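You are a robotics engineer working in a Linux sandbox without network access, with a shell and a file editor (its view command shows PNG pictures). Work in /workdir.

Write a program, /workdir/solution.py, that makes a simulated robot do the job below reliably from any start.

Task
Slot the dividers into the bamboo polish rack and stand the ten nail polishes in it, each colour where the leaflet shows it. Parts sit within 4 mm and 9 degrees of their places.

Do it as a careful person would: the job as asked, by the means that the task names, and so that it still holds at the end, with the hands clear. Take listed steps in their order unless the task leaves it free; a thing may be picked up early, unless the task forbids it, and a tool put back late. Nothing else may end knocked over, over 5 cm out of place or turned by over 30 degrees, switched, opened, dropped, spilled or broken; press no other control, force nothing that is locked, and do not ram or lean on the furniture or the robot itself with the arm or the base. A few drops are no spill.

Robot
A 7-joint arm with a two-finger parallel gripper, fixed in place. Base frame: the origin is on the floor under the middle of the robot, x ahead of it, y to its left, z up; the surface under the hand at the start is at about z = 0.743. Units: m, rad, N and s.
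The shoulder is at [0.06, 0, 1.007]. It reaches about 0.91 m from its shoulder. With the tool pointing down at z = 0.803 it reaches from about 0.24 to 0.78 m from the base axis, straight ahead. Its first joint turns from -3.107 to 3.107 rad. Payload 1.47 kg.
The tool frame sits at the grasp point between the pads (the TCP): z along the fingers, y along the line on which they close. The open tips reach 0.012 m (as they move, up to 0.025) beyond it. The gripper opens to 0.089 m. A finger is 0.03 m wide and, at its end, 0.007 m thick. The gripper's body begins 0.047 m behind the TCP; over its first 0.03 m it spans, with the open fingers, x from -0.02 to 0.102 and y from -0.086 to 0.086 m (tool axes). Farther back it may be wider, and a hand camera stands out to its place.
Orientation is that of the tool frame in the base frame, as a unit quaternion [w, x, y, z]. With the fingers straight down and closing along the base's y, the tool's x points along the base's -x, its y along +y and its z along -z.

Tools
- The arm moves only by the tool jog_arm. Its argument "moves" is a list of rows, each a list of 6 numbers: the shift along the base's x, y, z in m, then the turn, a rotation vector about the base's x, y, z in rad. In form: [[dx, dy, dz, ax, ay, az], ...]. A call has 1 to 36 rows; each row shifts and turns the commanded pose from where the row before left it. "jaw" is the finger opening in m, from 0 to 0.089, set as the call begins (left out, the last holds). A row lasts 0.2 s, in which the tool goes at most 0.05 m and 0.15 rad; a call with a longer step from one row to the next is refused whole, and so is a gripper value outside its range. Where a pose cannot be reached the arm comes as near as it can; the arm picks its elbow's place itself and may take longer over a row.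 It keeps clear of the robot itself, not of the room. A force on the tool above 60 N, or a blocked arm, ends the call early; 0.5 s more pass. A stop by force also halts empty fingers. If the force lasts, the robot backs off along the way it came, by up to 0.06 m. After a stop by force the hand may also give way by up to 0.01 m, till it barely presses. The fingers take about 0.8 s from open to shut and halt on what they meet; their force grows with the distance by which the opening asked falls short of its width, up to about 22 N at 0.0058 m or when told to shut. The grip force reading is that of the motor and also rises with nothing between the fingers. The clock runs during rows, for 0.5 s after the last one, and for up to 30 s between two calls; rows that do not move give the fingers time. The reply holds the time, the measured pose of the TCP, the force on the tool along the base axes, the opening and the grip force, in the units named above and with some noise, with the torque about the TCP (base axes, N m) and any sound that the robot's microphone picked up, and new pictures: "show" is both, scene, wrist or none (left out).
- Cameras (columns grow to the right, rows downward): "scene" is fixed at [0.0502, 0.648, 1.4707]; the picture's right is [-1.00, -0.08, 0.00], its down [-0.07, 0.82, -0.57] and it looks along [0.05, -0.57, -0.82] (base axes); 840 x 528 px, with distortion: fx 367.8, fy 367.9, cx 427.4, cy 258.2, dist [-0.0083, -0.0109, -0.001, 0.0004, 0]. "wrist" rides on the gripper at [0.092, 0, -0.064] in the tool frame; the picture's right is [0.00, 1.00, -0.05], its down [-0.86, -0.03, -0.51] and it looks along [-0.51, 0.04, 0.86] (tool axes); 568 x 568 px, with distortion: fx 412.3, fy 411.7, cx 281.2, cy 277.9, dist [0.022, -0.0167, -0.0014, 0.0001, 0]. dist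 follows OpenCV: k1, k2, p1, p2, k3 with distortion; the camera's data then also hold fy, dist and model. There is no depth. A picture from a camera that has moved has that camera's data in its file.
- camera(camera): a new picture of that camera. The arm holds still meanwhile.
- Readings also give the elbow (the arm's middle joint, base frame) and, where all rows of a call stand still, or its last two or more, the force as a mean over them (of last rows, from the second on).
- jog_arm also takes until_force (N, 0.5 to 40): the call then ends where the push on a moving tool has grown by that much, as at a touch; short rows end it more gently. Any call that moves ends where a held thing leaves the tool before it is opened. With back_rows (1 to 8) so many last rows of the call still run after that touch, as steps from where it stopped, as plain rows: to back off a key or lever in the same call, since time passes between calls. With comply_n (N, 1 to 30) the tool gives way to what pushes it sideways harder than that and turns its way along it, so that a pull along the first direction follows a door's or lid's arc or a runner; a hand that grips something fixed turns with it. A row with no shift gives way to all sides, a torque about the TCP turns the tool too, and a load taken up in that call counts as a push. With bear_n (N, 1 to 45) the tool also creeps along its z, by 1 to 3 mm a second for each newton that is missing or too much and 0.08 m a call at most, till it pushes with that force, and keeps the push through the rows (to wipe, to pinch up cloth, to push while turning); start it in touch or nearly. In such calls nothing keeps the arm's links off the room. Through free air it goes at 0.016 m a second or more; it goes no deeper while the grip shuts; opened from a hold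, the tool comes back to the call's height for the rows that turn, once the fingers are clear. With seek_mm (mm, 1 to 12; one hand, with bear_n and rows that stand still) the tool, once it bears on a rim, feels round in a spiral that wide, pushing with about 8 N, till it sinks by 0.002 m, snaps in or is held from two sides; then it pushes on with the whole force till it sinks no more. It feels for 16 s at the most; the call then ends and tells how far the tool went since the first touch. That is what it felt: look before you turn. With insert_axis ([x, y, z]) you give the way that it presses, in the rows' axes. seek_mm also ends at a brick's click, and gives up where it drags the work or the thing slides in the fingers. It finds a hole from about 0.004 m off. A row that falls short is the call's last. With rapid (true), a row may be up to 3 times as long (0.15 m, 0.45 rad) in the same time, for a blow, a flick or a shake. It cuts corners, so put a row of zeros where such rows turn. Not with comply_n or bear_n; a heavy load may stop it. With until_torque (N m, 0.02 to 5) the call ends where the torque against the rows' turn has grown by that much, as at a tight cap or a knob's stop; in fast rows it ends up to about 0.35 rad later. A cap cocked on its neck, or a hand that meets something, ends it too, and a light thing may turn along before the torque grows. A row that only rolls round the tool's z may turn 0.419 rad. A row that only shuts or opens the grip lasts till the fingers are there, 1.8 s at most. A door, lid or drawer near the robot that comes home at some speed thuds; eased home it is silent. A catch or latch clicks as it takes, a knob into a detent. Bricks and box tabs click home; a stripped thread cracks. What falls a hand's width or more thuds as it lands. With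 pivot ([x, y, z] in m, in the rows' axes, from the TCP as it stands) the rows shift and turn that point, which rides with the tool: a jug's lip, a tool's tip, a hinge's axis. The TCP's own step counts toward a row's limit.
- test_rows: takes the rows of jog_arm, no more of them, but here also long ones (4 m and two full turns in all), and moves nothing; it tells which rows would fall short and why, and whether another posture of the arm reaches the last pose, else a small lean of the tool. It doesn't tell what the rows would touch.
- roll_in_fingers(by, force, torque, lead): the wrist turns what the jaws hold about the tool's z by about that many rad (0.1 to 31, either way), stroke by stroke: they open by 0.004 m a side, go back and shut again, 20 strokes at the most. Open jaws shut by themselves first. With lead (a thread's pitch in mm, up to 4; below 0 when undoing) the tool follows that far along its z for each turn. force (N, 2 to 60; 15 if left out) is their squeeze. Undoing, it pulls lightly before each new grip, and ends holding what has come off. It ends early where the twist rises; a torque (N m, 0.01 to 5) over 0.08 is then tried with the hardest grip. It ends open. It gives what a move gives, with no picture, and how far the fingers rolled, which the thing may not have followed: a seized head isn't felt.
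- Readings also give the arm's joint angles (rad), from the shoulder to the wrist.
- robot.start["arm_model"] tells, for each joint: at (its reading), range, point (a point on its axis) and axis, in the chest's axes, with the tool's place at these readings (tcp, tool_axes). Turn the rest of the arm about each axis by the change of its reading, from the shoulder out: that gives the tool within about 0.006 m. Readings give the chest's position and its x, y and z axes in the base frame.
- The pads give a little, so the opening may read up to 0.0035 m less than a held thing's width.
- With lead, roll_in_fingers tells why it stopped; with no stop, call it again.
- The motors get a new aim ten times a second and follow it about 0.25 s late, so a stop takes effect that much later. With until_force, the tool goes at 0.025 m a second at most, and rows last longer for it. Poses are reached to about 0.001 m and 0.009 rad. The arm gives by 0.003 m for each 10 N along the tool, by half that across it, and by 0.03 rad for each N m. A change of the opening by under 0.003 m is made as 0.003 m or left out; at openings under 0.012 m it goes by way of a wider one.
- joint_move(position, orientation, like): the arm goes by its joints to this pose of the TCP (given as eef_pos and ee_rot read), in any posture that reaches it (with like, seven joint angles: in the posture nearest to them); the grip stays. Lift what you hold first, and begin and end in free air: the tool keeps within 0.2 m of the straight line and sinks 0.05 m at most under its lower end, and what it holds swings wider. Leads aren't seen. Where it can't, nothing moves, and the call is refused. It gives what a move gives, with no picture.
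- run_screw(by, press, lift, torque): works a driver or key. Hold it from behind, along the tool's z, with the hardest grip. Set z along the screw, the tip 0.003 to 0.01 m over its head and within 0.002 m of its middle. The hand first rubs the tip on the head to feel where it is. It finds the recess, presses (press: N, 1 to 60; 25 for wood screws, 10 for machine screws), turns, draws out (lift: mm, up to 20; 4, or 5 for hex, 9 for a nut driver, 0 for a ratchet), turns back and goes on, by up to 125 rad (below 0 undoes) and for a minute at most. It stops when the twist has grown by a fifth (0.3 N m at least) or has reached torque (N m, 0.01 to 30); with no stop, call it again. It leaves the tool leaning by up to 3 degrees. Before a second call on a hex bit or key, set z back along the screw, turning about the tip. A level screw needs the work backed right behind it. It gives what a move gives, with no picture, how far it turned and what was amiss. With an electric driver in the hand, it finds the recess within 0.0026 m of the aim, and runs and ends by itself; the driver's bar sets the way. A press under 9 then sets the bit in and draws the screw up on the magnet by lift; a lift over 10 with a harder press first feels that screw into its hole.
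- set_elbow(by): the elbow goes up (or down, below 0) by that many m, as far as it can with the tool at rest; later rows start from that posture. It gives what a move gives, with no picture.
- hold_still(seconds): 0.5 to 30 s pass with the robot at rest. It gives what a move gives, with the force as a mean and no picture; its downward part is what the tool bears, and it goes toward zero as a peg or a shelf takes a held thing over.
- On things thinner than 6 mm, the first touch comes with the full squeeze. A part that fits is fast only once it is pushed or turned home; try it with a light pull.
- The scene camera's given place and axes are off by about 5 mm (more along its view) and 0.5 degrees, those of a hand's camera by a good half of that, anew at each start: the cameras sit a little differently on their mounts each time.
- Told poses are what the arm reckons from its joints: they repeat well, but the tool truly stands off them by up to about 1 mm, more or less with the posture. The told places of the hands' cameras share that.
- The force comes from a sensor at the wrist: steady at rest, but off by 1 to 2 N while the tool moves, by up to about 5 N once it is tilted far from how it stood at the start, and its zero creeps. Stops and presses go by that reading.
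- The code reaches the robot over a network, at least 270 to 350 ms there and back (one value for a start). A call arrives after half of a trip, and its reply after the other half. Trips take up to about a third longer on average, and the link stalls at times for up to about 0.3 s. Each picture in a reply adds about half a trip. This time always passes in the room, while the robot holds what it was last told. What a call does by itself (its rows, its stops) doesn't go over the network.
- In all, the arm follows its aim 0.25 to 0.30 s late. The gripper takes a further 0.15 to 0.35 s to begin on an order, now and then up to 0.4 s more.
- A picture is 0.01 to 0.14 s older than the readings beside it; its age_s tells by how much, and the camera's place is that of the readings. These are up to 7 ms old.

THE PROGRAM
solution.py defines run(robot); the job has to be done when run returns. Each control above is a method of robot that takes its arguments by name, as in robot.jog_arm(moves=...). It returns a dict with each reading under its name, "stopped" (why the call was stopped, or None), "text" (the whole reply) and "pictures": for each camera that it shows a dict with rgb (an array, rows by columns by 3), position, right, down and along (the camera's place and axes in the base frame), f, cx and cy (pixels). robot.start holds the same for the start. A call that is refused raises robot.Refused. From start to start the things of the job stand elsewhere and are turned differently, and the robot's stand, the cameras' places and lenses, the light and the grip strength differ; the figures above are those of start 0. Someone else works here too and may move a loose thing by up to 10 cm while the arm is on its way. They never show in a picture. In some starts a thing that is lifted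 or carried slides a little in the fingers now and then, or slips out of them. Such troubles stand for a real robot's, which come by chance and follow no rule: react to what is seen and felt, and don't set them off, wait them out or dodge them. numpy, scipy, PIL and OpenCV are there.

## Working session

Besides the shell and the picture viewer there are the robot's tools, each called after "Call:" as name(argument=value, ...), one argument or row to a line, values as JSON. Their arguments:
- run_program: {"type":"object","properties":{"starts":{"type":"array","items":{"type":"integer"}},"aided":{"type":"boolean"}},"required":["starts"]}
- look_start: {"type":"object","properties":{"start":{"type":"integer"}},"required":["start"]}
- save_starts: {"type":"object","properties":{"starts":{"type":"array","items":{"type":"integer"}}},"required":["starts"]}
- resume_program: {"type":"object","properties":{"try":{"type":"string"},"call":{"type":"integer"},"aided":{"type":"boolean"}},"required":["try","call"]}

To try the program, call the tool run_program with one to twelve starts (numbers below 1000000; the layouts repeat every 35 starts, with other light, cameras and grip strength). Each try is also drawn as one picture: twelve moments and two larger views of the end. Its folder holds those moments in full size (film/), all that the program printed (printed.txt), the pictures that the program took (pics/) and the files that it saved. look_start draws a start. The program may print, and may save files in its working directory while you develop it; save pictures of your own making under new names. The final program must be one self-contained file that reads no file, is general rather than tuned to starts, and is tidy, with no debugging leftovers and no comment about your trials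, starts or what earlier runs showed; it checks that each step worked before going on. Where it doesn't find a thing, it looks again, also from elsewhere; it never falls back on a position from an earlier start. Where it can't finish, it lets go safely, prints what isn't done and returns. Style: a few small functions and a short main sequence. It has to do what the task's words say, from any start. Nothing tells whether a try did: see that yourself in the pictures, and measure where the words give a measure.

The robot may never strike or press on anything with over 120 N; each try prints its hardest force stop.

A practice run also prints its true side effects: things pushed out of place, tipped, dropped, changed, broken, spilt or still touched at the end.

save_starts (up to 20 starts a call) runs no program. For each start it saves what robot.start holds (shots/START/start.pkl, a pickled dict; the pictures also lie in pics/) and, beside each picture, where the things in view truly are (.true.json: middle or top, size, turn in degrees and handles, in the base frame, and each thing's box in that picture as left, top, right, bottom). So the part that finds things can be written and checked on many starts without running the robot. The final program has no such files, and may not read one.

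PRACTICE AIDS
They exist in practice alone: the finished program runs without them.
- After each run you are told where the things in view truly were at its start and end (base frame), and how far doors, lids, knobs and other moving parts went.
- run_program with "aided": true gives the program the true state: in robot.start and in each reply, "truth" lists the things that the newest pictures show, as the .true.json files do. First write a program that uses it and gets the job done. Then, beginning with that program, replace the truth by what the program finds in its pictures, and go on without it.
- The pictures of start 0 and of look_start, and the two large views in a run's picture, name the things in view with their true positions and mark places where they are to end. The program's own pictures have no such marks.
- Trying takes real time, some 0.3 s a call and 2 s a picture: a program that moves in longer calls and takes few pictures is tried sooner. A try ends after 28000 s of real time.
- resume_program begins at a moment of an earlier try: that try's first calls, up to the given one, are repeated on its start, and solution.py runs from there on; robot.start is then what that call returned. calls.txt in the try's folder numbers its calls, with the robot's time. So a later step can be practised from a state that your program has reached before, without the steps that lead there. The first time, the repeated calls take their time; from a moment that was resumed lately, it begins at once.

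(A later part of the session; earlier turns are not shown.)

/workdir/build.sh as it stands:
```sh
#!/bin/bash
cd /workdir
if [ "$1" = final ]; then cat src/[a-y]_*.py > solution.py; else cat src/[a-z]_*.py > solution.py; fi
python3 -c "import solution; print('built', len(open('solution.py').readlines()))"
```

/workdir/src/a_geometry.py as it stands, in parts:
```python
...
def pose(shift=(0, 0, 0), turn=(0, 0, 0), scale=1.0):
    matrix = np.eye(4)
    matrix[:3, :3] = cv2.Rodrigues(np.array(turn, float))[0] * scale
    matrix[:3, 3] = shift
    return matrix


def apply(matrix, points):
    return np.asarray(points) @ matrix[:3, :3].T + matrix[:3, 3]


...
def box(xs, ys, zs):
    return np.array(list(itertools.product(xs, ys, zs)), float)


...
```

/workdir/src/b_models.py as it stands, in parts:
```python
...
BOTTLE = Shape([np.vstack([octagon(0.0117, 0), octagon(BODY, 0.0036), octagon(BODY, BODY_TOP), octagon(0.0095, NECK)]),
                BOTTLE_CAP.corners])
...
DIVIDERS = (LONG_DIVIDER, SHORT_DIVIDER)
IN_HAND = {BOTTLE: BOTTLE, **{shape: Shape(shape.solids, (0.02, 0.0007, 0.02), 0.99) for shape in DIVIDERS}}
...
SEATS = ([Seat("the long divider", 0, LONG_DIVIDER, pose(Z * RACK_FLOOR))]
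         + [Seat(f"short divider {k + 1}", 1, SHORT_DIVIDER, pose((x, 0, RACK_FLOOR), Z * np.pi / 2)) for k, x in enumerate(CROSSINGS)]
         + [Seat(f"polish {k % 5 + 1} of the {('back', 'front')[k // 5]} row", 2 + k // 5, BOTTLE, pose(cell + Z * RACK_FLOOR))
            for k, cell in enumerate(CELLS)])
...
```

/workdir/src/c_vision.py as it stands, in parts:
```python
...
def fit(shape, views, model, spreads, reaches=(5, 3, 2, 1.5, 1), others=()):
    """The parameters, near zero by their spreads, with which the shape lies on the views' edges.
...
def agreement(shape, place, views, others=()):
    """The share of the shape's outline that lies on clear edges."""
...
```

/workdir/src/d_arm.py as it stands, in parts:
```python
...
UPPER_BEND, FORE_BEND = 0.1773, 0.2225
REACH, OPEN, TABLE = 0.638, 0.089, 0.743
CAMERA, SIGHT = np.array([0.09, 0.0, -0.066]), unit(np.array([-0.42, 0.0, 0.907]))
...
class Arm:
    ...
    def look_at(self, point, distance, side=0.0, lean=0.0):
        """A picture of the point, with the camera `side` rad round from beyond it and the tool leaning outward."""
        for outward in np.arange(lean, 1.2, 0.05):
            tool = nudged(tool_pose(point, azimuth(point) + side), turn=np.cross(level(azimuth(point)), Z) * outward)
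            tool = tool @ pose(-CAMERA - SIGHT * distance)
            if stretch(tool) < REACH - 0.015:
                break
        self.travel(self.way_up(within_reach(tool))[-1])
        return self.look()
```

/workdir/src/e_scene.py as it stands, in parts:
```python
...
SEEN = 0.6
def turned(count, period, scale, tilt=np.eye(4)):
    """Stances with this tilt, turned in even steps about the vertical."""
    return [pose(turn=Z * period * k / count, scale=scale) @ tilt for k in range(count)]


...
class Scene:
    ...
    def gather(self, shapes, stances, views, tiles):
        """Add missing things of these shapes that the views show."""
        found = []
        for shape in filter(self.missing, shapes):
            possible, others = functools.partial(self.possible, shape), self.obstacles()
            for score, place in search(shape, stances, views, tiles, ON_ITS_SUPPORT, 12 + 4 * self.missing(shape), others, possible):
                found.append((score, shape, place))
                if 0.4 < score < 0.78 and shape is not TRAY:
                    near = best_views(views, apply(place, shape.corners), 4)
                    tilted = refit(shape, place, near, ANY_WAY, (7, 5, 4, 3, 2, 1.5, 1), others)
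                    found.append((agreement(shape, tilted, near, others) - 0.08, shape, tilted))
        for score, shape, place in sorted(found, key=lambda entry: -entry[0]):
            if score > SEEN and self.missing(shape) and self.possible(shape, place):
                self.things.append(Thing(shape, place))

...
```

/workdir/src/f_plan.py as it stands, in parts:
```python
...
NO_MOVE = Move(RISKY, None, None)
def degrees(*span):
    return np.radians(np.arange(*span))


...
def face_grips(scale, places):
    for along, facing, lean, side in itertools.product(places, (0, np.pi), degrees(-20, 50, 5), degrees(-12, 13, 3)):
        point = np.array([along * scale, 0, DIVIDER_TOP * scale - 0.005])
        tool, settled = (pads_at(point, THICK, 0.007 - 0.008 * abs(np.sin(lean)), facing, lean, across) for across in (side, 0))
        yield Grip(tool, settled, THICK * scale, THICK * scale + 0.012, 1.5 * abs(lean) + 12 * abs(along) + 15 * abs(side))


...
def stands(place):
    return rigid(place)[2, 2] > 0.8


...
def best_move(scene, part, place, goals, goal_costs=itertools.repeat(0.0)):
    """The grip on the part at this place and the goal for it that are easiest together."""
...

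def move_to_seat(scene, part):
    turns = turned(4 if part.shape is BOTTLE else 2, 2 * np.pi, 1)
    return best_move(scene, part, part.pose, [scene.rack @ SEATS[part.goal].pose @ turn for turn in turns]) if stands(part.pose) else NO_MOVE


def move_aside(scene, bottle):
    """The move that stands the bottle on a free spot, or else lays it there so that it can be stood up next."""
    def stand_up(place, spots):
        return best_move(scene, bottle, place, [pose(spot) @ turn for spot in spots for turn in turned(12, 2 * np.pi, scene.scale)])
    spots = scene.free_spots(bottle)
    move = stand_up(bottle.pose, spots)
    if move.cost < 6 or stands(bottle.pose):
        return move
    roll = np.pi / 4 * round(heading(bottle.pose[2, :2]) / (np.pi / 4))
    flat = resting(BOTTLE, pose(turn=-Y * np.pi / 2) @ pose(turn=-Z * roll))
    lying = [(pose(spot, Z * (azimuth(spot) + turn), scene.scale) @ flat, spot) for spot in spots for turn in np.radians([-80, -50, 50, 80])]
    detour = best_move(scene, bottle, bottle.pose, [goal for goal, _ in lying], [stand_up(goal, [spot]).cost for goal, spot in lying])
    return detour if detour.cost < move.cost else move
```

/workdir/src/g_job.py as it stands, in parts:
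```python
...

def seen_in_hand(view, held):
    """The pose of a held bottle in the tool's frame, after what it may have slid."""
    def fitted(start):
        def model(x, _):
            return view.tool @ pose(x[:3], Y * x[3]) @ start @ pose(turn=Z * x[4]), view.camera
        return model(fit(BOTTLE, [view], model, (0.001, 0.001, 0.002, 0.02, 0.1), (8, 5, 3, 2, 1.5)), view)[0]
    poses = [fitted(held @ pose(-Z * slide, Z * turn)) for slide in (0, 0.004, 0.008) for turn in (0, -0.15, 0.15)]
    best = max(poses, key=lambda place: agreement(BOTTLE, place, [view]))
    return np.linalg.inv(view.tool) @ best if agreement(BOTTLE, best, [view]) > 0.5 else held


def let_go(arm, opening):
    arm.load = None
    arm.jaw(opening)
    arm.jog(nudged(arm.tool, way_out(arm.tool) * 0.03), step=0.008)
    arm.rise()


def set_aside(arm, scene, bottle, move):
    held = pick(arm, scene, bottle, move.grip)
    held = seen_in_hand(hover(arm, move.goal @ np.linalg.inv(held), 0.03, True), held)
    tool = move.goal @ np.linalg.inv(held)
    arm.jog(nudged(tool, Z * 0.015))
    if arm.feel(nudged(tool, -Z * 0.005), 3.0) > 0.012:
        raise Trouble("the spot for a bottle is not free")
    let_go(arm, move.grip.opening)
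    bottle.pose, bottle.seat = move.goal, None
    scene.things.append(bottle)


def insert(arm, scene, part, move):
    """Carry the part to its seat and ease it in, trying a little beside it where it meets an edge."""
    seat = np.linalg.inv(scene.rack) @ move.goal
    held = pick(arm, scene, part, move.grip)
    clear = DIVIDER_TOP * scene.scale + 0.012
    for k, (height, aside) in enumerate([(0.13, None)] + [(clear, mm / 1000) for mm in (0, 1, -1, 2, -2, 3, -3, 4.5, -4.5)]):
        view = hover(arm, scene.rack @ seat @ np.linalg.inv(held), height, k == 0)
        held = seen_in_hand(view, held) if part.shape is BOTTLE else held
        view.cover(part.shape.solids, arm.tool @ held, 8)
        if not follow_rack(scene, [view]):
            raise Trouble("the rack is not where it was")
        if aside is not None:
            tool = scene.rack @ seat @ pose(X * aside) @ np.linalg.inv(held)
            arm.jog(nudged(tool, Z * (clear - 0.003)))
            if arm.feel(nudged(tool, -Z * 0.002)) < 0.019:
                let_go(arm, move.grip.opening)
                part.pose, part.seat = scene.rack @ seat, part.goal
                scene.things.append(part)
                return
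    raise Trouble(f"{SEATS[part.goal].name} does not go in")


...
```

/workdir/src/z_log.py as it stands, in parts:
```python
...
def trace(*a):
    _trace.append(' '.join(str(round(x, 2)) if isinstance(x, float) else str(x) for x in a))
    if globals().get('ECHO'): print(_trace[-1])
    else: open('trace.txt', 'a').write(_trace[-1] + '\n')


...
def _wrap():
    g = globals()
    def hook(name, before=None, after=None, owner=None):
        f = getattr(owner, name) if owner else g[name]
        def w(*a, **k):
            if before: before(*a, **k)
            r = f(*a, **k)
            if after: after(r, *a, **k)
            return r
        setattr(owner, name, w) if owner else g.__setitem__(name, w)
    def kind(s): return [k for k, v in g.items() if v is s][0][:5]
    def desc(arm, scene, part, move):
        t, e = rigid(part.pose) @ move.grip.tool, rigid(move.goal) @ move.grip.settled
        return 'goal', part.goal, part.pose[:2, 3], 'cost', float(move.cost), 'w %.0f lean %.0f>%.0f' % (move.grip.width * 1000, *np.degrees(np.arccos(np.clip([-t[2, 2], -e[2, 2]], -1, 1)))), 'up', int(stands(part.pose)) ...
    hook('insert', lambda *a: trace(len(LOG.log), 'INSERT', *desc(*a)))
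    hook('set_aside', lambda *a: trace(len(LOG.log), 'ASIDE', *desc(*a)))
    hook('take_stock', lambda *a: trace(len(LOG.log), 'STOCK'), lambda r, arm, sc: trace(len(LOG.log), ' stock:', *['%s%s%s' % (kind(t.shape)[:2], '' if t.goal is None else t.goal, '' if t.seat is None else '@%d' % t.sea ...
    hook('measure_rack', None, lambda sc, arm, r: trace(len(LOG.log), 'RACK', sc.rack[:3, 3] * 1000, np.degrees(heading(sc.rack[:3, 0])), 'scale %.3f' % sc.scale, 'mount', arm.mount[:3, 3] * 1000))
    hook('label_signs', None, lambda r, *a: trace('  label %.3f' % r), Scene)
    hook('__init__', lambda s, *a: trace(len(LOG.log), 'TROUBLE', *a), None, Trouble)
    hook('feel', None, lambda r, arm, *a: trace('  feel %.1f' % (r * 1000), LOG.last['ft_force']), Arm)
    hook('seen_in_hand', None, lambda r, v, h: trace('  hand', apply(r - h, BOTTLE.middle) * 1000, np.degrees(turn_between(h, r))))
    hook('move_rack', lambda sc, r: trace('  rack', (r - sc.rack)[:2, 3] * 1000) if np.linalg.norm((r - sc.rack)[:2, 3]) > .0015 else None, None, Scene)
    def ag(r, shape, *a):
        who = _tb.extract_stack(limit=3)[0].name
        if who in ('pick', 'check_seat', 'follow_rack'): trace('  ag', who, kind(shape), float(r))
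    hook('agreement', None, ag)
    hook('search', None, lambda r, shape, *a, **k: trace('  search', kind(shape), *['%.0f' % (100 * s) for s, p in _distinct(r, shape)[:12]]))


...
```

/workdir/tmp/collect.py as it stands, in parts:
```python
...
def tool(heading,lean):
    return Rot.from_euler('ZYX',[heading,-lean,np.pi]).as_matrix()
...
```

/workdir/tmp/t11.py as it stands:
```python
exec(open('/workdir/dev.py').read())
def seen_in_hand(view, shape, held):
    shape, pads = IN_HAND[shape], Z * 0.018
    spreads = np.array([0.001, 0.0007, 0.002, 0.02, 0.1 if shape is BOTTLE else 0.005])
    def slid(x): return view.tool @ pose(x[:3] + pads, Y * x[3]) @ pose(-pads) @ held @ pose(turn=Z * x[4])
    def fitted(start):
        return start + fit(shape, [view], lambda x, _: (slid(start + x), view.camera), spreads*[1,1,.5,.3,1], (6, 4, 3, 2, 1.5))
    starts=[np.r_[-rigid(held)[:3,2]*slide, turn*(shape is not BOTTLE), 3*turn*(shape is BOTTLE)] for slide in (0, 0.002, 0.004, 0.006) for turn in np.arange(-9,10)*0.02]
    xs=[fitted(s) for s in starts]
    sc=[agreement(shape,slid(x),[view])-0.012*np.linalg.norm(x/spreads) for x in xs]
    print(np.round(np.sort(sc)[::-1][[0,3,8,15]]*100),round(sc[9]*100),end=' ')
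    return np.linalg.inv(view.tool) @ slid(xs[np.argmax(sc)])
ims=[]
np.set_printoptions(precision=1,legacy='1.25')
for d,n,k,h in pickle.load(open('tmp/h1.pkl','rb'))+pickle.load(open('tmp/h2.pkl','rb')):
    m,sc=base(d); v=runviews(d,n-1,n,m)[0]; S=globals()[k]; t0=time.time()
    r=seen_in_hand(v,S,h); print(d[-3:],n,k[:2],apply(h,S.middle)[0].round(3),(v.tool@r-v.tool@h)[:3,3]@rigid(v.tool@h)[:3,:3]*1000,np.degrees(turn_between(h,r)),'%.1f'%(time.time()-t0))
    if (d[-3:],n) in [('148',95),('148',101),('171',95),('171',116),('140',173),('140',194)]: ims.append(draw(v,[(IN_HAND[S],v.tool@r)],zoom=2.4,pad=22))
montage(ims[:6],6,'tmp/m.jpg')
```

```bash
cd /workdir && python3 - <<'E'
p='src/g_job.py'; s=open(p).read()
a=s.index('def seen_in_hand'); b=s.index('def let_go')
s=s[:a]+'''def seen_in_hand(view, shape, held):
    """The pose of a held part in the tool's frame, after what it may have slid between the pads."""
    def slid(x):
        return pose(x[:3] + pads, Y * x[3]) @ pose(-pads) @ held @ pose(turn=Z * x[4])

    def fitted(start):
        x = start + fit(shape, [view], lambda x, _: (view.tool @ slid(start + x), view.camera), spreads * [1, 1, 0.5, 0.3, 1], (6, 4, 3, 2, 1.5))
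        return agreement(shape, view.tool @ slid(x), [view]) - 0.012 * np.linalg.norm(x / spreads) - 0.02 * start.any(), slid(x)
    shape, pads = IN_HAND[shape], Z * 0.018
    spreads = np.array([0.001, 0.0007, 0.002, 0.02, 0.1 if shape is BOTTLE else 0.005])
    turns = box(np.arange(-2, 3) * 0.04, (-0.15, 0, 0.15), [0]) if shape is BOTTLE else box(np.arange(-9, 10) * 0.02, [0], [0])
    starts = [np.r_[-view.tool[2, :3] * slide, turn[:2]] for slide in (0, 0.002, 0.004, 0.007) for turn in turns]
    score, place = max(map(fitted, starts), key=lambda pair: pair[0])
    return place if score > 0.35 else held


'''+s[b:]
s=s.replace("0.03, True), held)","0.03, True), bottle.shape, held)")
s=s.replace("held = seen_in_hand(view, held) if part.shape is BOTTLE else held","held = seen_in_hand(view, part.shape, held)")
s=s.replace("(0, 1, -1, 2, -2, 3, -3, 4.5, -4.5)","(0, 0, 1.5, -1.5, 0, 3, -3, 0.8, -0.8, 4.5, -4.5)")
open(p,'w').write(s)
p='src/z_log.py'; s=open(p).read()
s=s.replace("lambda r, v, h: trace('  hand', apply(r - h, BOTTLE.middle)","lambda r, v, sh, h: trace('  hand', apply(r - h, sh.middle)")
open(p,'w').write(s)
p='src/f_plan.py'; s=open(p).read()
a=s.index('def move_to_seat'); b=s.index('def move_aside')
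s=s[:a]+'''def move_to_seat(scene, part):
    """The move to the part's seat; at the limit of reach a divider may go in a little tilted."""
    count, tilts = (4, [0]) if part.shape is BOTTLE else (2, degrees(-6, 7, 1.5))
    ways = list(itertools.product(turned(count, 2 * np.pi, 1), tilts))
    goals = [scene.rack @ SEATS[part.goal].pose @ turn @ pose(turn=X * tilt) for turn, tilt in ways]
    return best_move(scene, part, part.pose, goals, [50 * abs(tilt) for _, tilt in ways]) if stands(part.pose) else NO_MOVE


'''+s[b:]
s=s.replace("degrees(-12, 13, 3)","degrees(-12, 13, 1.5)")
open(p,'w').write(s)
p='src/d_arm.py'; s=open(p).read()
s=s.replace("REACH, OPEN, TABLE = 0.638","REACH, OPEN, TABLE = 0.643").replace("REACH - 0.015","REACH - 0.02")
open(p,'w').write(s)
p='src/e_scene.py'; s=open(p).read()
s=s.replace("if score > SEEN and self.missing","if score > SEEN + 0.08 * (shape in DIVIDERS) and self.missing")
open(p,'w').write(s)
E
./build.sh; python3 tmp/t9.py 0 > tmp/o0.txt & python3 tmp/t9.py 1 > tmp/o1.txt; wait; cat tmp/o0.txt tmp/o1.txt | sed -E 's/ [0-9]+:[012]\.[0-9]//g'
```

```text
built 1191
start31 A9:2.0(w30 50>40 ^) A7:4.6(w30 30>30 _) A7:1.8(w30 50>40 ^) A14:2.8(w30 10>10 _) A14:1.8(w14 30>60 ^) A12:1.8(w14 30>60 ^) t10
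_start0 t4
start10 t4
start12 0:3.6(w3 25>25 ^) A13:2.0(w30 50>40 ^) t4
start20 4:5.6(w3 15>15 ^) t5
start32 0:3.7(w3 8>5 ^) 3:3.4(w3 35>35 ^) A12:1.9(w16 30>60 ^) t6
_start4 A9:6.4(w30 50>50 _) A9:2.7(w14 40>50 ^) t7
_start8 0:7.3(w3 32>30 ^) t4
_start1 t4
start11 0:3.2(w3 15>15 ^) t4
start18 A13:3.6(w29 30>30 _) A13:1.8(w14 30>60 ^) t7
_start3 t5
start34 A5:3.0(w28 10>10 _) A5:1.8(w13 30>60 ^) A7:2.1(w28 10>10 _) A7:1.8(w13 30>60 ^) A14:2.7(w13 32>60 ^) t10
_start6 A12:3.3(w32 30>30 _) A12:1.7(w15 30>60 ^) t7
```

Call:
run_program(
  starts=[183,160,166,172,152,144,151,167,174,156,165,173],
  aided=true,
)

```text
start 183: the program ran to its end; ended at 794 s after 460 calls; force stops 0; side effects: none; picture: runs/013_start183/film.png
truly, at the start (base frame, m): bamboo polish rack middle [0.644, -0.229, 0.757], turned -87.0 degrees; long divider middle [0.695, -0.51, 0.762], turned 74.0 degrees; short divider middle [0.63, 0.086, 0.762], turned 100.0 degrees; short divider middle [0.68, 0.096, 0.762], turned 100.0 degrees; short divider middle [0.65, -0.025, 0.762], turned 100.0 degrees; short divider middle [0.7, -0.015, 0.762], turned 100.0 degrees; black nail polish middle [0.581, 0.041, 0.795], turned 168.0 degrees; pink nail polish middle [0.509, -0.543, 0.795], turned -21.0 degrees; purple nail polish middle [0.589, -0.592, 0.795], turned -27.0 degrees; red nail polish middle [0.527, -0.086, 0.795], turned 77.0 degrees; green nail polish middle [0.483, 0.005, 0.795], turned -120.0 degrees; teal nail polish middle [0.562, -0.416, 0.795], turned -100.0 degrees; yellow nail polish middle [0.533, -0.488, 0.795], turned 124.0 degrees; blue nail polish middle [0.582, -0.052, 0.795], turned -56.0 degrees; orange nail polish middle [0.493, 0.065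, 0.795], turned 135.0 degrees; white nail polish middle [0.745, -0.461, 0.795], turned -126.0 degrees
truly, at the end (base frame, m): bamboo polish rack middle [0.645, -0.229, 0.757], turned -87.0 degrees; long divider middle [0.645, -0.229, 0.768], turned 93.0 degrees; short divider middle [0.643, -0.173, 0.768], turned -177.0 degrees; short divider middle [0.645, -0.21, 0.768], turned -177.0 degrees; short divider middle [0.648, -0.285, 0.768], turned -177.0 degrees; short divider middle [0.646, -0.248, 0.768], turned -177.0 degrees; black nail polish middle [0.661, -0.153, 0.79], turned 91.0 degrees; pink nail polish middle [0.662, -0.191, 0.79], turned 3.0 degrees; purple nail polish middle [0.665, -0.228, 0.79], turned -87.0 degrees; red nail polish middle [0.666, -0.266, 0.79], turned 3.0 degrees; green nail polish middle [0.667, -0.303, 0.79], turned -177.0 degrees; teal nail polish middle [0.624, -0.155, 0.79], turned -87.0 degrees; yellow nail polish middle [0.625, -0.192, 0.79], turned -178.0 degrees; blue nail polish middle [0.627, -0.23, 0.79], turned -179.0 degrees; orange nail polish middle [0.629, -0.268, 0.79], turned 3.0 degrees; white nail polish middle [0.63, -0.305, 0.79], turned -87.0 degrees
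The dividers and the ten polishes sit in the rack as the leaflet shows them.

start 160: the program ran to its end; ended at 712 s after 413 calls; force stops 0; side effects: none; picture: runs/013_start160/film.png
truly, at the start (base frame, m): bamboo polish rack middle [0.733, -0.009, 0.759], turned -7.0 degrees; long divider middle [0.749, -0.24, 0.764], turned 103.0 degrees; short divider middle [0.674, 0.274, 0.764], turned 98.0 degrees; short divider middle [0.727, 0.281, 0.764], turned 98.0 degrees; short divider middle [0.69, 0.157, 0.764], turned 98.0 degrees; short divider middle [0.743, 0.164, 0.764], turned 98.0 degrees; purple nail polish middle [0.524, 0.187, 0.798], turned -124.0 degrees; yellow nail polish middle [0.596, -0.233, 0.798], turned -67.0 degrees; black nail polish middle [0.56, 0.118, 0.798], turned -139.0 degrees; orange nail polish middle [0.591, 0.25, 0.798], turned 152.0 degrees; teal nail polish middle [0.693, -0.314, 0.798], turned -167.0 degrees; green nail polish middle [0.528, 0.292, 0.798], turned 62.0 degrees; blue nail polish middle [0.55, -0.181, 0.798], turned -167.0 degrees; red nail polish middle [0.675, -0.242, 0.798], turned -73.0 degrees; pink nail polish middle [0.544, -0.365, 0.782], turned 162.0 degrees; white nail polish middle [0.61, 0.143, 0.798], turned 84.0 degrees
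truly, at the end (base frame, m): bamboo polish rack middle [0.734, -0.009, 0.759], turned -7.0 degrees; long divider middle [0.734, -0.009, 0.771], turned 174.0 degrees; short divider middle [0.792, -0.015, 0.771], turned -96.0 degrees; short divider middle [0.754, -0.011, 0.771], turned 83.0 degrees; short divider middle [0.676, -0.003, 0.771], turned 84.0 degrees; short divider middle [0.715, -0.006, 0.771], turned 84.0 degrees; purple nail polish middle [0.659, 0.02, 0.793], turned 173.0 degrees; yellow nail polish middle [0.697, 0.015, 0.793], turned -6.0 degrees; black nail polish middle [0.735, 0.011, 0.793], turned 174.0 degrees; orange nail polish middle [0.775, 0.006, 0.793], turned 83.0 degrees; teal nail polish middle [0.813, 0.001, 0.793], turned 174.0 degrees; green nail polish middle [0.656, -0.02, 0.793], turned -6.0 degrees; blue nail polish middle [0.693, -0.024, 0.793], turned 173.0 degrees; red nail polish middle [0.732, -0.029, 0.793], turned -7.0 degrees; pink nail polish middle [0.771, -0.032, 0.793], turned 174.0 degrees; white nail polish middle [0.81, -0.037, 0.793], turned -7.0 degrees
The dividers and the ten polishes sit in the rack as the leaflet shows them.

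start 166: the program ran to its end; ended at 715 s after 418 calls; force stops 0; side effects: none; picture: runs/013_start166/film.png
truly, at the start (base frame, m): bamboo polish rack middle [0.545, 0.315, 0.754], turned 19.0 degrees; long divider middle [0.78, 0.194, 0.759], turned 118.0 degrees; short divider middle [0.384, 0.594, 0.759], turned 134.0 degrees; short divider middle [0.422, 0.631, 0.759], turned 134.0 degrees; short divider middle [0.464, 0.51, 0.759], turned 134.0 degrees; short divider middle [0.502, 0.547, 0.759], turned 134.0 degrees; pink nail polish middle [0.634, -0.034, 0.777], turned -175.0 degrees; black nail polish middle [0.648, 0.102, 0.793], turned 111.0 degrees; teal nail polish middle [0.38, 0.474, 0.793], turned -24.0 degrees; red nail polish middle [0.28, 0.518, 0.793], turned 66.0 degrees; orange nail polish middle [0.604, 0.033, 0.777], turned -99.0 degrees; yellow nail polish middle [0.317, 0.437, 0.793], turned 51.0 degrees; purple nail polish middle [0.38, 0.372, 0.793], turned -27.0 degrees; blue nail polish middle [0.592, 0.091, 0.777], turned 126.0 degrees; green nail polish middle [0.395, 0.537, 0.793], turned 153.0 degrees; white nail polish middle [0.638, 0.195, 0.793], turned 140.0 degrees
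truly, at the end (base frame, m): bamboo polish rack middle [0.546, 0.314, 0.754], turned 19.0 degrees; long divider middle [0.546, 0.315, 0.766], turned 19.0 degrees; short divider middle [0.601, 0.333, 0.766], turned -71.0 degrees; short divider middle [0.564, 0.32, 0.766], turned -71.0 degrees; short divider middle [0.491, 0.296, 0.766], turned -71.0 degrees; short divider middle [0.528, 0.308, 0.766], turned -71.0 degrees; pink nail polish middle [0.468, 0.309, 0.788], turned -161.0 degrees; black nail polish middle [0.504, 0.322, 0.788], turned 105.0 degrees; teal nail polish middle [0.54, 0.334, 0.788], turned -74.0 degrees; red nail polish middle [0.576, 0.346, 0.788], turned 19.0 degrees; orange nail polish middle [0.613, 0.357, 0.788], turned -70.0 degrees; yellow nail polish middle [0.479, 0.272, 0.788], turned 109.0 degrees; purple nail polish middle [0.516, 0.285, 0.788], turned -72.0 degrees; blue nail polish middle [0.552, 0.296, 0.788], turned -162.0 degrees; green nail polish middle [0.589, 0.31, 0.788], turned 107.0 degrees; white nail polish middle [0.626, 0.321, 0.788], turned -162.0 degrees
The dividers and the ten polishes sit in the rack as the leaflet shows them.

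start 172: the program ran to its end; ended at 848 s after 489 calls; force stops 0; side effects: none; picture: runs/013_start172/film.png
truly, at the start (base frame, m): bamboo polish rack middle [0.619, 0.326, 0.75], turned -140.0 degrees; long divider middle [0.81, 0.193, 0.756], turned 126.0 degrees; short divider middle [0.411, 0.576, 0.756], turned 133.0 degrees; short divider middle [0.45, 0.613, 0.756], turned 133.0 degrees; short divider middle [0.492, 0.491, 0.756], turned 133.0 degrees; short divider middle [0.531, 0.527, 0.756], turned 133.0 degrees; black nail polish middle [0.647, 0.117, 0.79], turned -32.0 degrees; pink nail polish middle [0.328, 0.434, 0.79], turned -169.0 degrees; purple nail polish middle [0.427, 0.363, 0.79], turned 82.0 degrees; red nail polish middle [0.293, 0.494, 0.79], turned -35.0 degrees; green nail polish middle [0.6, 0.184, 0.79], turned 104.0 degrees; teal nail polish middle [0.467, 0.467, 0.79], turned 98.0 degrees; yellow nail polish middle [0.38, 0.454, 0.79], turned 55.0 degrees; blue nail polish middle [0.626, -0.029, 0.752], turned 126.0 degrees; orange nail polish middle [0.728, 0.016, 0.79], turned 32.0 degrees; white nail polish middle [0.689, 0.141, 0.79], turned -113.0 degrees
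truly, at the end (base frame, m): bamboo polish rack middle [0.619, 0.326, 0.75], turned -140.0 degrees; long divider middle [0.62, 0.326, 0.762], turned -140.0 degrees; short divider middle [0.634, 0.339, 0.762], turned -50.0 degrees; short divider middle [0.604, 0.313, 0.762], turned 130.0 degrees; short divider middle [0.664, 0.364, 0.762], turned -50.0 degrees; short divider middle [0.575, 0.288, 0.762], turned -50.0 degrees; black nail polish middle [0.691, 0.361, 0.784], turned -50.0 degrees; pink nail polish middle [0.662, 0.336, 0.784], turned 130.0 degrees; purple nail polish middle [0.632, 0.311, 0.784], turned 40.0 degrees; red nail polish middle [0.603, 0.286, 0.784], turned -50.0 degrees; green nail polish middle [0.573, 0.26, 0.784], turned 130.0 degrees; teal nail polish middle [0.667, 0.392, 0.784], turned 130.0 degrees; yellow nail polish middle [0.636, 0.366, 0.784], turned -51.0 degrees; blue nail polish middle [0.607, 0.341, 0.784], turned -50.0 degrees; orange nail polish middle [0.577, 0.316, 0.784], turned 41.0 degrees; white nail polish middle [0.547, 0.291, 0.784], turned -141.0 degrees
The dividers and the ten polishes sit in the rack as the leaflet shows them.

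start 152: the program ran to its end; ended at 846 s after 528 calls; force stops 0; side effects: none; picture: runs/013_start152/film.png
truly, at the start (base frame, m): bamboo polish rack middle [0.628, 0.303, 0.753], turned -39.0 degrees; long divider middle [0.824, 0.119, 0.757], turned 122.0 degrees; short divider middle [0.449, 0.548, 0.757], turned 128.0 degrees; short divider middle [0.488, 0.578, 0.757], turned 128.0 degrees; short divider middle [0.515, 0.462, 0.757], turned 128.0 degrees; short divider middle [0.554, 0.492, 0.757], turned 128.0 degrees; yellow nail polish middle [0.449, 0.394, 0.789], turned -71.0 degrees; blue nail polish middle [0.736, 0.056, 0.789], turned -31.0 degrees; teal nail polish middle [0.317, 0.487, 0.789], turned 104.0 degrees; orange nail polish middle [0.69, 0.007, 0.789], turned -121.0 degrees; green nail polish middle [0.853, 0.122, 0.789], turned -9.0 degrees; red nail polish middle [0.414, 0.354, 0.789], turned 159.0 degrees; pink nail polish middle [0.792, -0.074, 0.774], turned -100.0 degrees; black nail polish middle [0.621, -0.009, 0.774], turned 161.0 degrees; purple nail polish middle [0.433, 0.291, 0.774], turned 153.0 degrees; white nail polish middle [0.401, 0.484, 0.789], turned -13.0 degrees
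truly, at the end (base frame, m): bamboo polish rack middle [0.628, 0.303, 0.753], turned -40.0 degrees; long divider middle [0.629, 0.303, 0.763], turned 140.0 degrees; short divider middle [0.615, 0.315, 0.763], turned 50.0 degrees; short divider middle [0.67, 0.268, 0.763], turned 50.0 degrees; short divider middle [0.586, 0.338, 0.763], turned 50.0 degrees; short divider middle [0.643, 0.292, 0.763], turned -130.0 degrees; yellow nail polish middle [0.584, 0.364, 0.784], turned -40.0 degrees; blue nail polish middle [0.613, 0.34, 0.784], turned -40.0 degrees; teal nail polish middle [0.642, 0.317, 0.784], turned 51.0 degrees; orange nail polish middle [0.669, 0.294, 0.784], turned -130.0 degrees; green nail polish middle [0.695, 0.27, 0.784], turned -40.0 degrees; red nail polish middle [0.561, 0.337, 0.784], turned 139.0 degrees; pink nail polish middle [0.589, 0.313, 0.784], turned -39.0 degrees; black nail polish middle [0.618, 0.288, 0.784], turned 140.0 degrees; purple nail polish middle [0.645, 0.267, 0.784], turned 140.0 degrees; white nail polish middle [0.673, 0.243, 0.784], turned -40.0 degrees
The dividers and the ten polishes sit in the rack as the leaflet shows them.

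start 144: the program ran to its end; ended at 930 s after 550 calls; force stops 0; side effects: none; picture: runs/013_start144/film.png
truly, at the start (base frame, m): bamboo polish rack middle [0.558, 0.237, 0.761], turned -170.0 degrees; long divider middle [0.788, 0.112, 0.765], turned 135.0 degrees; short divider middle [0.427, 0.475, 0.765], turned 123.0 degrees; short divider middle [0.468, 0.502, 0.765], turned 123.0 degrees; short divider middle [0.485, 0.386, 0.765], turned 123.0 degrees; short divider middle [0.525, 0.412, 0.765], turned 123.0 degrees; black nail polish middle [0.68, -0.004, 0.796], turned -173.0 degrees; pink nail polish middle [0.677, -0.119, 0.782], turned -50.0 degrees; purple nail polish middle [0.362, 0.461, 0.796], turned 118.0 degrees; red nail polish middle [0.356, 0.346, 0.796], turned -123.0 degrees; green nail polish middle [0.899, 0.159, 0.759], turned 47.0 degrees; teal nail polish middle [0.399, 0.297, 0.796], turned 167.0 degrees; yellow nail polish middle [0.455, 0.338, 0.796], turned -153.0 degrees; blue nail polish middle [0.648, -0.049, 0.782], turned -108.0 degrees; orange nail polish middle [0.818, 0.034, 0.796], turned -111.0 degrees; white nail polish middle [0.315, 0.404, 0.796], turned -79.0 degrees
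truly, at the end (base frame, m): bamboo polish rack middle [0.558, 0.236, 0.761], turned -171.0 degrees; long divider middle [0.558, 0.235, 0.771], turned 9.0 degrees; short divider middle [0.506, 0.226, 0.771], turned 99.0 degrees; short divider middle [0.576, 0.238, 0.771], turned -80.0 degrees; short divider middle [0.541, 0.233, 0.771], turned -81.0 degrees; short divider middle [0.611, 0.245, 0.771], turned 99.0 degrees; black nail polish middle [0.632, 0.229, 0.791], turned -169.0 degrees; pink nail polish middle [0.596, 0.224, 0.791], turned -81.0 degrees; purple nail polish middle [0.561, 0.218, 0.791], turned 99.0 degrees; red nail polish middle [0.525, 0.212, 0.791], turned -171.0 degrees; green nail polish middle [0.492, 0.207, 0.791], turned -80.0 degrees; teal nail polish middle [0.625, 0.265, 0.791], turned -170.0 degrees; yellow nail polish middle [0.589, 0.259, 0.791], turned -172.0 degrees; blue nail polish middle [0.555, 0.253, 0.791], turned 9.0 degrees; orange nail polish middle [0.521, 0.247, 0.791], turned -79.0 degrees; white nail polish middle [0.486, 0.241, 0.791], turned -80.0 degrees
The dividers and the ten polishes sit in the rack as the leaflet shows them.

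start 151: the program ran to its end; ended at 714 s after 410 calls; force stops 0; side effects: none; picture: runs/013_start151/film.png
truly, at the start (base frame, m): bamboo polish rack middle [0.581, 0.372, 0.759], turned 50.0 degrees; long divider middle [0.811, 0.238, 0.765], turned -40.0 degrees; short divider middle [0.378, 0.574, 0.765], turned -40.0 degrees; short divider middle [0.412, 0.615, 0.765], turned -40.0 degrees; short divider middle [0.468, 0.499, 0.765], turned -40.0 degrees; short divider middle [0.502, 0.54, 0.765], turned -40.0 degrees; purple nail polish middle [0.352, 0.403, 0.799], turned -60.0 degrees; yellow nail polish middle [0.351, 0.509, 0.799], turned -54.0 degrees; black nail polish middle [0.65, 0.094, 0.783], turned 22.0 degrees; orange nail polish middle [0.759, 0.154, 0.799], turned -29.0 degrees; teal nail polish middle [0.444, 0.445, 0.799], turned 22.0 degrees; green nail polish middle [0.607, 0.177, 0.799], turned 162.0 degrees; blue nail polish middle [0.701, 0.023, 0.783], turned -152.0 degrees; red nail polish middle [0.271, 0.478, 0.799], turned -28.0 degrees; pink nail polish middle [0.815, -0.005, 0.783], turned 67.0 degrees; white nail polish middle [0.543, 0.486, 0.799], turned 57.0 degrees
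truly, at the end (base frame, m): bamboo polish rack middle [0.582, 0.373, 0.759], turned 50.0 degrees; long divider middle [0.582, 0.374, 0.771], turned 50.0 degrees; short divider middle [0.57, 0.359, 0.771], turned 140.0 degrees; short divider middle [0.594, 0.389, 0.771], turned 140.0 degrees; short divider middle [0.545, 0.329, 0.771], turned 140.0 degrees; short divider middle [0.62, 0.418, 0.771], turned 140.0 degrees; purple nail polish middle [0.517, 0.327, 0.793], turned -40.0 degrees; yellow nail polish middle [0.541, 0.357, 0.793], turned -39.0 degrees; black nail polish middle [0.567, 0.387, 0.793], turned 54.0 degrees; orange nail polish middle [0.592, 0.416, 0.793], turned -40.0 degrees; teal nail polish middle [0.617, 0.445, 0.793], turned 49.0 degrees; green nail polish middle [0.547, 0.302, 0.793], turned -131.0 degrees; blue nail polish middle [0.572, 0.332, 0.793], turned -130.0 degrees; red nail polish middle [0.597, 0.362, 0.793], turned -39.0 degrees; pink nail polish middle [0.622, 0.392, 0.793], turned 140.0 degrees; white nail polish middle [0.648, 0.421, 0.793], turned 50.0 degrees
The dividers and the ten polishes sit in the rack as the leaflet shows them.

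start 167: the program ran to its end; ended at 776 s after 433 calls; force stops 0; side effects: none; picture: runs/013_start167/film.png
truly, at the start (base frame, m): bamboo polish rack middle [0.567, 0.309, 0.753], turned -47.0 degrees; long divider middle [0.811, 0.195, 0.758], turned 132.0 degrees; short divider middle [0.426, 0.581, 0.758], turned 126.0 degrees; short divider middle [0.468, 0.611, 0.758], turned 126.0 degrees; short divider middle [0.494, 0.489, 0.758], turned 126.0 degrees; short divider middle [0.535, 0.52, 0.758], turned 126.0 degrees; pink nail polish middle [0.673, -0.068, 0.751], turned 42.0 degrees; black nail polish middle [0.789, 0.131, 0.791], turned 105.0 degrees; teal nail polish middle [0.457, 0.434, 0.791], turned -5.0 degrees; red nail polish middle [0.384, 0.568, 0.791], turned -46.0 degrees; orange nail polish middle [0.66, 0.037, 0.775], turned 152.0 degrees; yellow nail polish middle [0.305, 0.491, 0.791], turned 113.0 degrees; purple nail polish middle [0.648, 0.133, 0.791], turned -178.0 degrees; blue nail polish middle [0.393, 0.501, 0.791], turned -93.0 degrees; green nail polish middle [0.704, 0.156, 0.791], turned 35.0 degrees; white nail polish middle [0.279, 0.407, 0.775], turned 96.0 degrees
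truly, at the end (base frame, m): bamboo polish rack middle [0.568, 0.31, 0.753], turned -47.0 degrees; long divider middle [0.569, 0.31, 0.764], turned 133.0 degrees; short divider middle [0.608, 0.269, 0.764], turned 43.0 degrees; short divider middle [0.531, 0.352, 0.764], turned -137.0 degrees; short divider middle [0.582, 0.296, 0.764], turned 43.0 degrees; short divider middle [0.556, 0.324, 0.764], turned 43.0 degrees; pink nail polish middle [0.531, 0.379, 0.786], turned 43.0 degrees; black nail polish middle [0.557, 0.351, 0.786], turned 42.0 degrees; teal nail polish middle [0.583, 0.323, 0.786], turned -47.0 degrees; red nail polish middle [0.608, 0.296, 0.786], turned -137.0 degrees; orange nail polish middle [0.634, 0.268, 0.786], turned 133.0 degrees; yellow nail polish middle [0.504, 0.353, 0.786], turned 133.0 degrees; purple nail polish middle [0.53, 0.326, 0.786], turned -136.0 degrees; blue nail polish middle [0.556, 0.297, 0.786], turned -137.0 degrees; green nail polish middle [0.58, 0.27, 0.786], turned -47.0 degrees; white nail polish middle [0.607, 0.242, 0.786], turned 43.0 degrees
The dividers and the ten polishes sit in the rack as the leaflet shows them.

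start 174: the program ran to its end; ended at 1345 s after 763 calls; force stops 0; side effects: none; picture: runs/013_start174/film.png
truly, at the start (base frame, m): bamboo polish rack middle [0.455, 0.273, 0.757], turned 41.0 degrees; long divider middle [0.697, 0.162, 0.762], turned 138.0 degrees; short divider middle [0.312, 0.571, 0.762], turned 128.0 degrees; short divider middle [0.349, 0.6, 0.762], turned 128.0 degrees; short divider middle [0.375, 0.49, 0.762], turned 128.0 degrees; short divider middle [0.412, 0.519, 0.762], turned 128.0 degrees; pink nail polish middle [0.77, -0.024, 0.756], turned 172.0 degrees; black nail polish middle [0.218, 0.507, 0.792], turned 104.0 degrees; teal nail polish middle [0.309, 0.272, 0.756], turned -55.0 degrees; red nail polish middle [0.628, 0.134, 0.792], turned -89.0 degrees; orange nail polish middle [0.616, 0.03, 0.792], turned 101.0 degrees; yellow nail polish middle [0.345, 0.434, 0.792], turned 162.0 degrees; purple nail polish middle [0.252, 0.566, 0.792], turned -133.0 degrees; blue nail polish middle [0.697, 0.092, 0.792], turned 168.0 degrees; green nail polish middle [0.522, 0.129, 0.792], turned -65.0 degrees; white nail polish middle [0.166, 0.391, 0.756], turned 149.0 degrees
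truly, at the end (base frame, m): bamboo polish rack middle [0.456, 0.274, 0.757], turned 41.0 degrees; long divider middle [0.455, 0.274, 0.768], turned -139.0 degrees; short divider middle [0.468, 0.286, 0.768], turned 131.0 degrees; short divider middle [0.417, 0.241, 0.768], turned 131.0 degrees; short divider middle [0.494, 0.308, 0.768], turned -49.0 degrees; short divider middle [0.442, 0.263, 0.768], turned -49.0 degrees; pink nail polish middle [0.392, 0.242, 0.787], turned -50.0 degrees; black nail polish middle [0.419, 0.266, 0.787], turned 41.0 degrees; teal nail polish middle [0.445, 0.287, 0.787], turned 131.0 degrees; red nail polish middle [0.47, 0.309, 0.787], turned -50.0 degrees; orange nail polish middle [0.496, 0.332, 0.787], turned 131.0 degrees; yellow nail polish middle [0.415, 0.217, 0.787], turned 40.0 degrees; purple nail polish middle [0.441, 0.24, 0.787], turned -139.0 degrees; blue nail polish middle [0.466, 0.262, 0.787], turned -141.0 degrees; green nail polish middle [0.491, 0.284, 0.787], turned -139.0 degrees; white nail polish middle [0.517, 0.306, 0.787], turned 41.0 degrees
The dividers and the ten polishes sit in the rack as the leaflet shows them.

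start 156: the program ran to its end; ended at 816 s after 475 calls; force stops 0; side effects: none; picture: runs/013_start156/film.png
truly, at the start (base frame, m): bamboo polish rack middle [0.624, 0.354, 0.757], turned -132.0 degrees; long divider middle [0.82, 0.208, 0.762], turned 148.0 degrees; short divider middle [0.39, 0.538, 0.762], turned 132.0 degrees; short divider middle [0.427, 0.571, 0.762], turned 132.0 degrees; short divider middle [0.464, 0.456, 0.762], turned 132.0 degrees; short divider middle [0.501, 0.489, 0.762], turned 132.0 degrees; purple nail polish middle [0.555, 0.48, 0.779], turned 123.0 degrees; yellow nail polish middle [0.29, 0.458, 0.794], turned 174.0 degrees; black nail polish middle [0.713, 0.022, 0.779], turned -72.0 degrees; orange nail polish middle [0.401, 0.434, 0.794], turned 14.0 degrees; teal nail polish middle [0.897, 0.117, 0.794], turned 124.0 degrees; green nail polish middle [0.434, 0.365, 0.794], turned -98.0 degrees; blue nail polish middle [0.675, 0.101, 0.794], turned -77.0 degrees; red nail polish middle [0.303, 0.404, 0.794], turned -130.0 degrees; pink nail polish middle [0.793, -0.012, 0.779], turned 40.0 degrees; white nail polish middle [0.659, 0.132, 0.794], turned 96.0 degrees
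truly, at the end (base frame, m): bamboo polish rack middle [0.624, 0.354, 0.757], turned -133.0 degrees; long divider middle [0.624, 0.353, 0.768], turned -133.0 degrees; short divider middle [0.612, 0.34, 0.768], turned -43.0 degrees; short divider middle [0.587, 0.313, 0.768], turned 137.0 degrees; short divider middle [0.637, 0.367, 0.768], turned 137.0 degrees; short divider middle [0.661, 0.394, 0.768], turned -43.0 degrees; purple nail polish middle [0.688, 0.395, 0.789], turned 138.0 degrees; yellow nail polish middle [0.662, 0.369, 0.789], turned 137.0 degrees; black nail polish middle [0.637, 0.341, 0.789], turned -42.0 degrees; orange nail polish middle [0.613, 0.314, 0.789], turned -42.0 degrees; teal nail polish middle [0.589, 0.287, 0.789], turned -132.0 degrees; green nail polish middle [0.661, 0.419, 0.789], turned -131.0 degrees; blue nail polish middle [0.635, 0.393, 0.789], turned -42.0 degrees; red nail polish middle [0.61, 0.366, 0.789], turned -134.0 degrees; pink nail polish middle [0.586, 0.339, 0.789], turned 49.0 degrees; white nail polish middle [0.561, 0.312, 0.789], turned 138.0 degrees
The dividers and the ten polishes sit in the rack as the leaflet shows them.

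start 165: the program ran to its end; ended at 887 s after 498 calls; force stops 0; side effects: none; picture: runs/013_start165/film.png
truly, at the start (base frame, m): bamboo polish rack middle [0.474, 0.31, 0.764], turned 74.0 degrees; long divider middle [0.694, 0.249, 0.769], turned 153.0 degrees; short divider middle [0.311, 0.582, 0.769], turned -55.0 degrees; short divider middle [0.354, 0.613, 0.769], turned 125.0 degrees; short divider middle [0.378, 0.488, 0.769], turned 125.0 degrees; short divider middle [0.42, 0.518, 0.769], turned 125.0 degrees; yellow nail polish middle [0.324, 0.397, 0.803], turned 157.0 degrees; blue nail polish middle [0.777, -0.004, 0.763], turned 59.0 degrees; teal nail polish middle [0.689, 0.088, 0.803], turned 91.0 degrees; orange nail polish middle [0.513, 0.072, 0.787], turned 162.0 degrees; green nail polish middle [0.274, 0.359, 0.803], turned 130.0 degrees; red nail polish middle [0.257, 0.543, 0.803], turned 154.0 degrees; pink nail polish middle [0.56, 0.133, 0.803], turned -7.0 degrees; black nail polish middle [0.255, 0.467, 0.803], turned 79.0 degrees; purple nail polish middle [0.613, 0.125, 0.803], turned -103.0 degrees; white nail polish middle [0.164, 0.521, 0.803], turned -59.0 degrees
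truly, at the end (base frame, m): bamboo polish rack middle [0.454, 0.322, 0.764], turned 86.0 degrees; long divider middle [0.453, 0.323, 0.776], turned -94.0 degrees; short divider middle [0.452, 0.303, 0.776], turned 176.0 degrees; short divider middle [0.455, 0.342, 0.776], turned -4.0 degrees; short divider middle [0.458, 0.38, 0.776], turned -4.0 degrees; short divider middle [0.449, 0.265, 0.776], turned -4.0 degrees; yellow nail polish middle [0.43, 0.247, 0.798], turned 176.0 degrees; blue nail polish middle [0.432, 0.286, 0.798], turned -94.0 degrees; teal nail polish middle [0.434, 0.324, 0.798], turned 176.0 degrees; orange nail polish middle [0.437, 0.362, 0.798], turned 176.0 degrees; green nail polish middle [0.439, 0.4, 0.798], turned 176.0 degrees; red nail polish middle [0.468, 0.244, 0.798], turned 86.0 degrees; pink nail polish middle [0.47, 0.283, 0.798], turned -3.0 degrees; black nail polish middle [0.473, 0.321, 0.798], turned 86.0 degrees; purple nail polish middle [0.476, 0.36, 0.798], turned -94.0 degrees; white nail polish middle [0.478, 0.397, 0.798], turned -93.0 degrees
The dividers and the ten polishes sit in the rack as the leaflet shows them.

start 173: the program ran to its end; ended at 885 s after 543 calls; force stops 0; side effects: none; picture: runs/013_start173/film.png
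truly, at the start (base frame, m): bamboo polish rack middle [0.604, 0.337, 0.751], turned 78.0 degrees; long divider middle [0.808, 0.136, 0.755], turned 137.0 degrees; short divider middle [0.413, 0.511, 0.755], turned 129.0 degrees; short divider middle [0.449, 0.54, 0.755], turned 129.0 degrees; short divider middle [0.478, 0.432, 0.755], turned 129.0 degrees; short divider middle [0.514, 0.461, 0.755], turned 129.0 degrees; purple nail polish middle [0.466, 0.394, 0.785], turned -81.0 degrees; teal nail polish middle [0.707, 0.036, 0.785], turned -83.0 degrees; red nail polish middle [0.411, 0.345, 0.785], turned 40.0 degrees; pink nail polish middle [0.694, -0.092, 0.753], turned 143.0 degrees; yellow nail polish middle [0.352, 0.375, 0.785], turned -165.0 degrees; orange nail polish middle [0.659, 0.005, 0.771], turned 40.0 degrees; black nail polish middle [0.291, 0.44, 0.785], turned -147.0 degrees; blue nail polish middle [0.794, 0.027, 0.785], turned -59.0 degrees; green nail polish middle [0.802, 0.23, 0.771], turned 48.0 degrees; white nail polish middle [0.374, 0.481, 0.785], turned -40.0 degrees
truly, at the end (base frame, m): bamboo polish rack middle [0.604, 0.336, 0.751], turned 78.0 degrees; long divider middle [0.604, 0.337, 0.761], turned -102.0 degrees; short divider middle [0.413, 0.51, 0.755], turned 129.0 degrees; short divider middle [0.607, 0.353, 0.761], turned 168.0 degrees; short divider middle [0.6, 0.32, 0.761], turned 168.0 degrees; short divider middle [0.593, 0.287, 0.761], turned -12.0 degrees; purple nail polish middle [0.466, 0.393, 0.785], turned -81.0 degrees; teal nail polish middle [0.707, 0.036, 0.785], turned -83.0 degrees; red nail polish middle [0.41, 0.345, 0.785], turned 40.0 degrees; pink nail polish middle [0.694, -0.092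, 0.753], turned 143.0 degrees; yellow nail polish middle [0.352, 0.375, 0.785], turned -165.0 degrees; orange nail polish middle [0.659, 0.005, 0.771], turned 40.0 degrees; black nail polish middle [0.291, 0.44, 0.785], turned -147.0 degrees; green nail polish middle [0.802, 0.23, 0.771], turned 48.0 degrees; white nail polish middle [0.373, 0.48, 0.785], turned -40.0 degrees; first polish tray middle [0.411, 0.443, 0.742], turned -51.0 degrees
Not done (a part is not where it was): short divider 4, polish 1 of the back row, polish 2 of the back row, polish 3 of the back row, polish 4 of the back row, polish 5 of the back row, polish 1 of the front row, polish 2 of the front row, polish 3 of the front row, polish 4 of the front row, polish 5 of the front row
```

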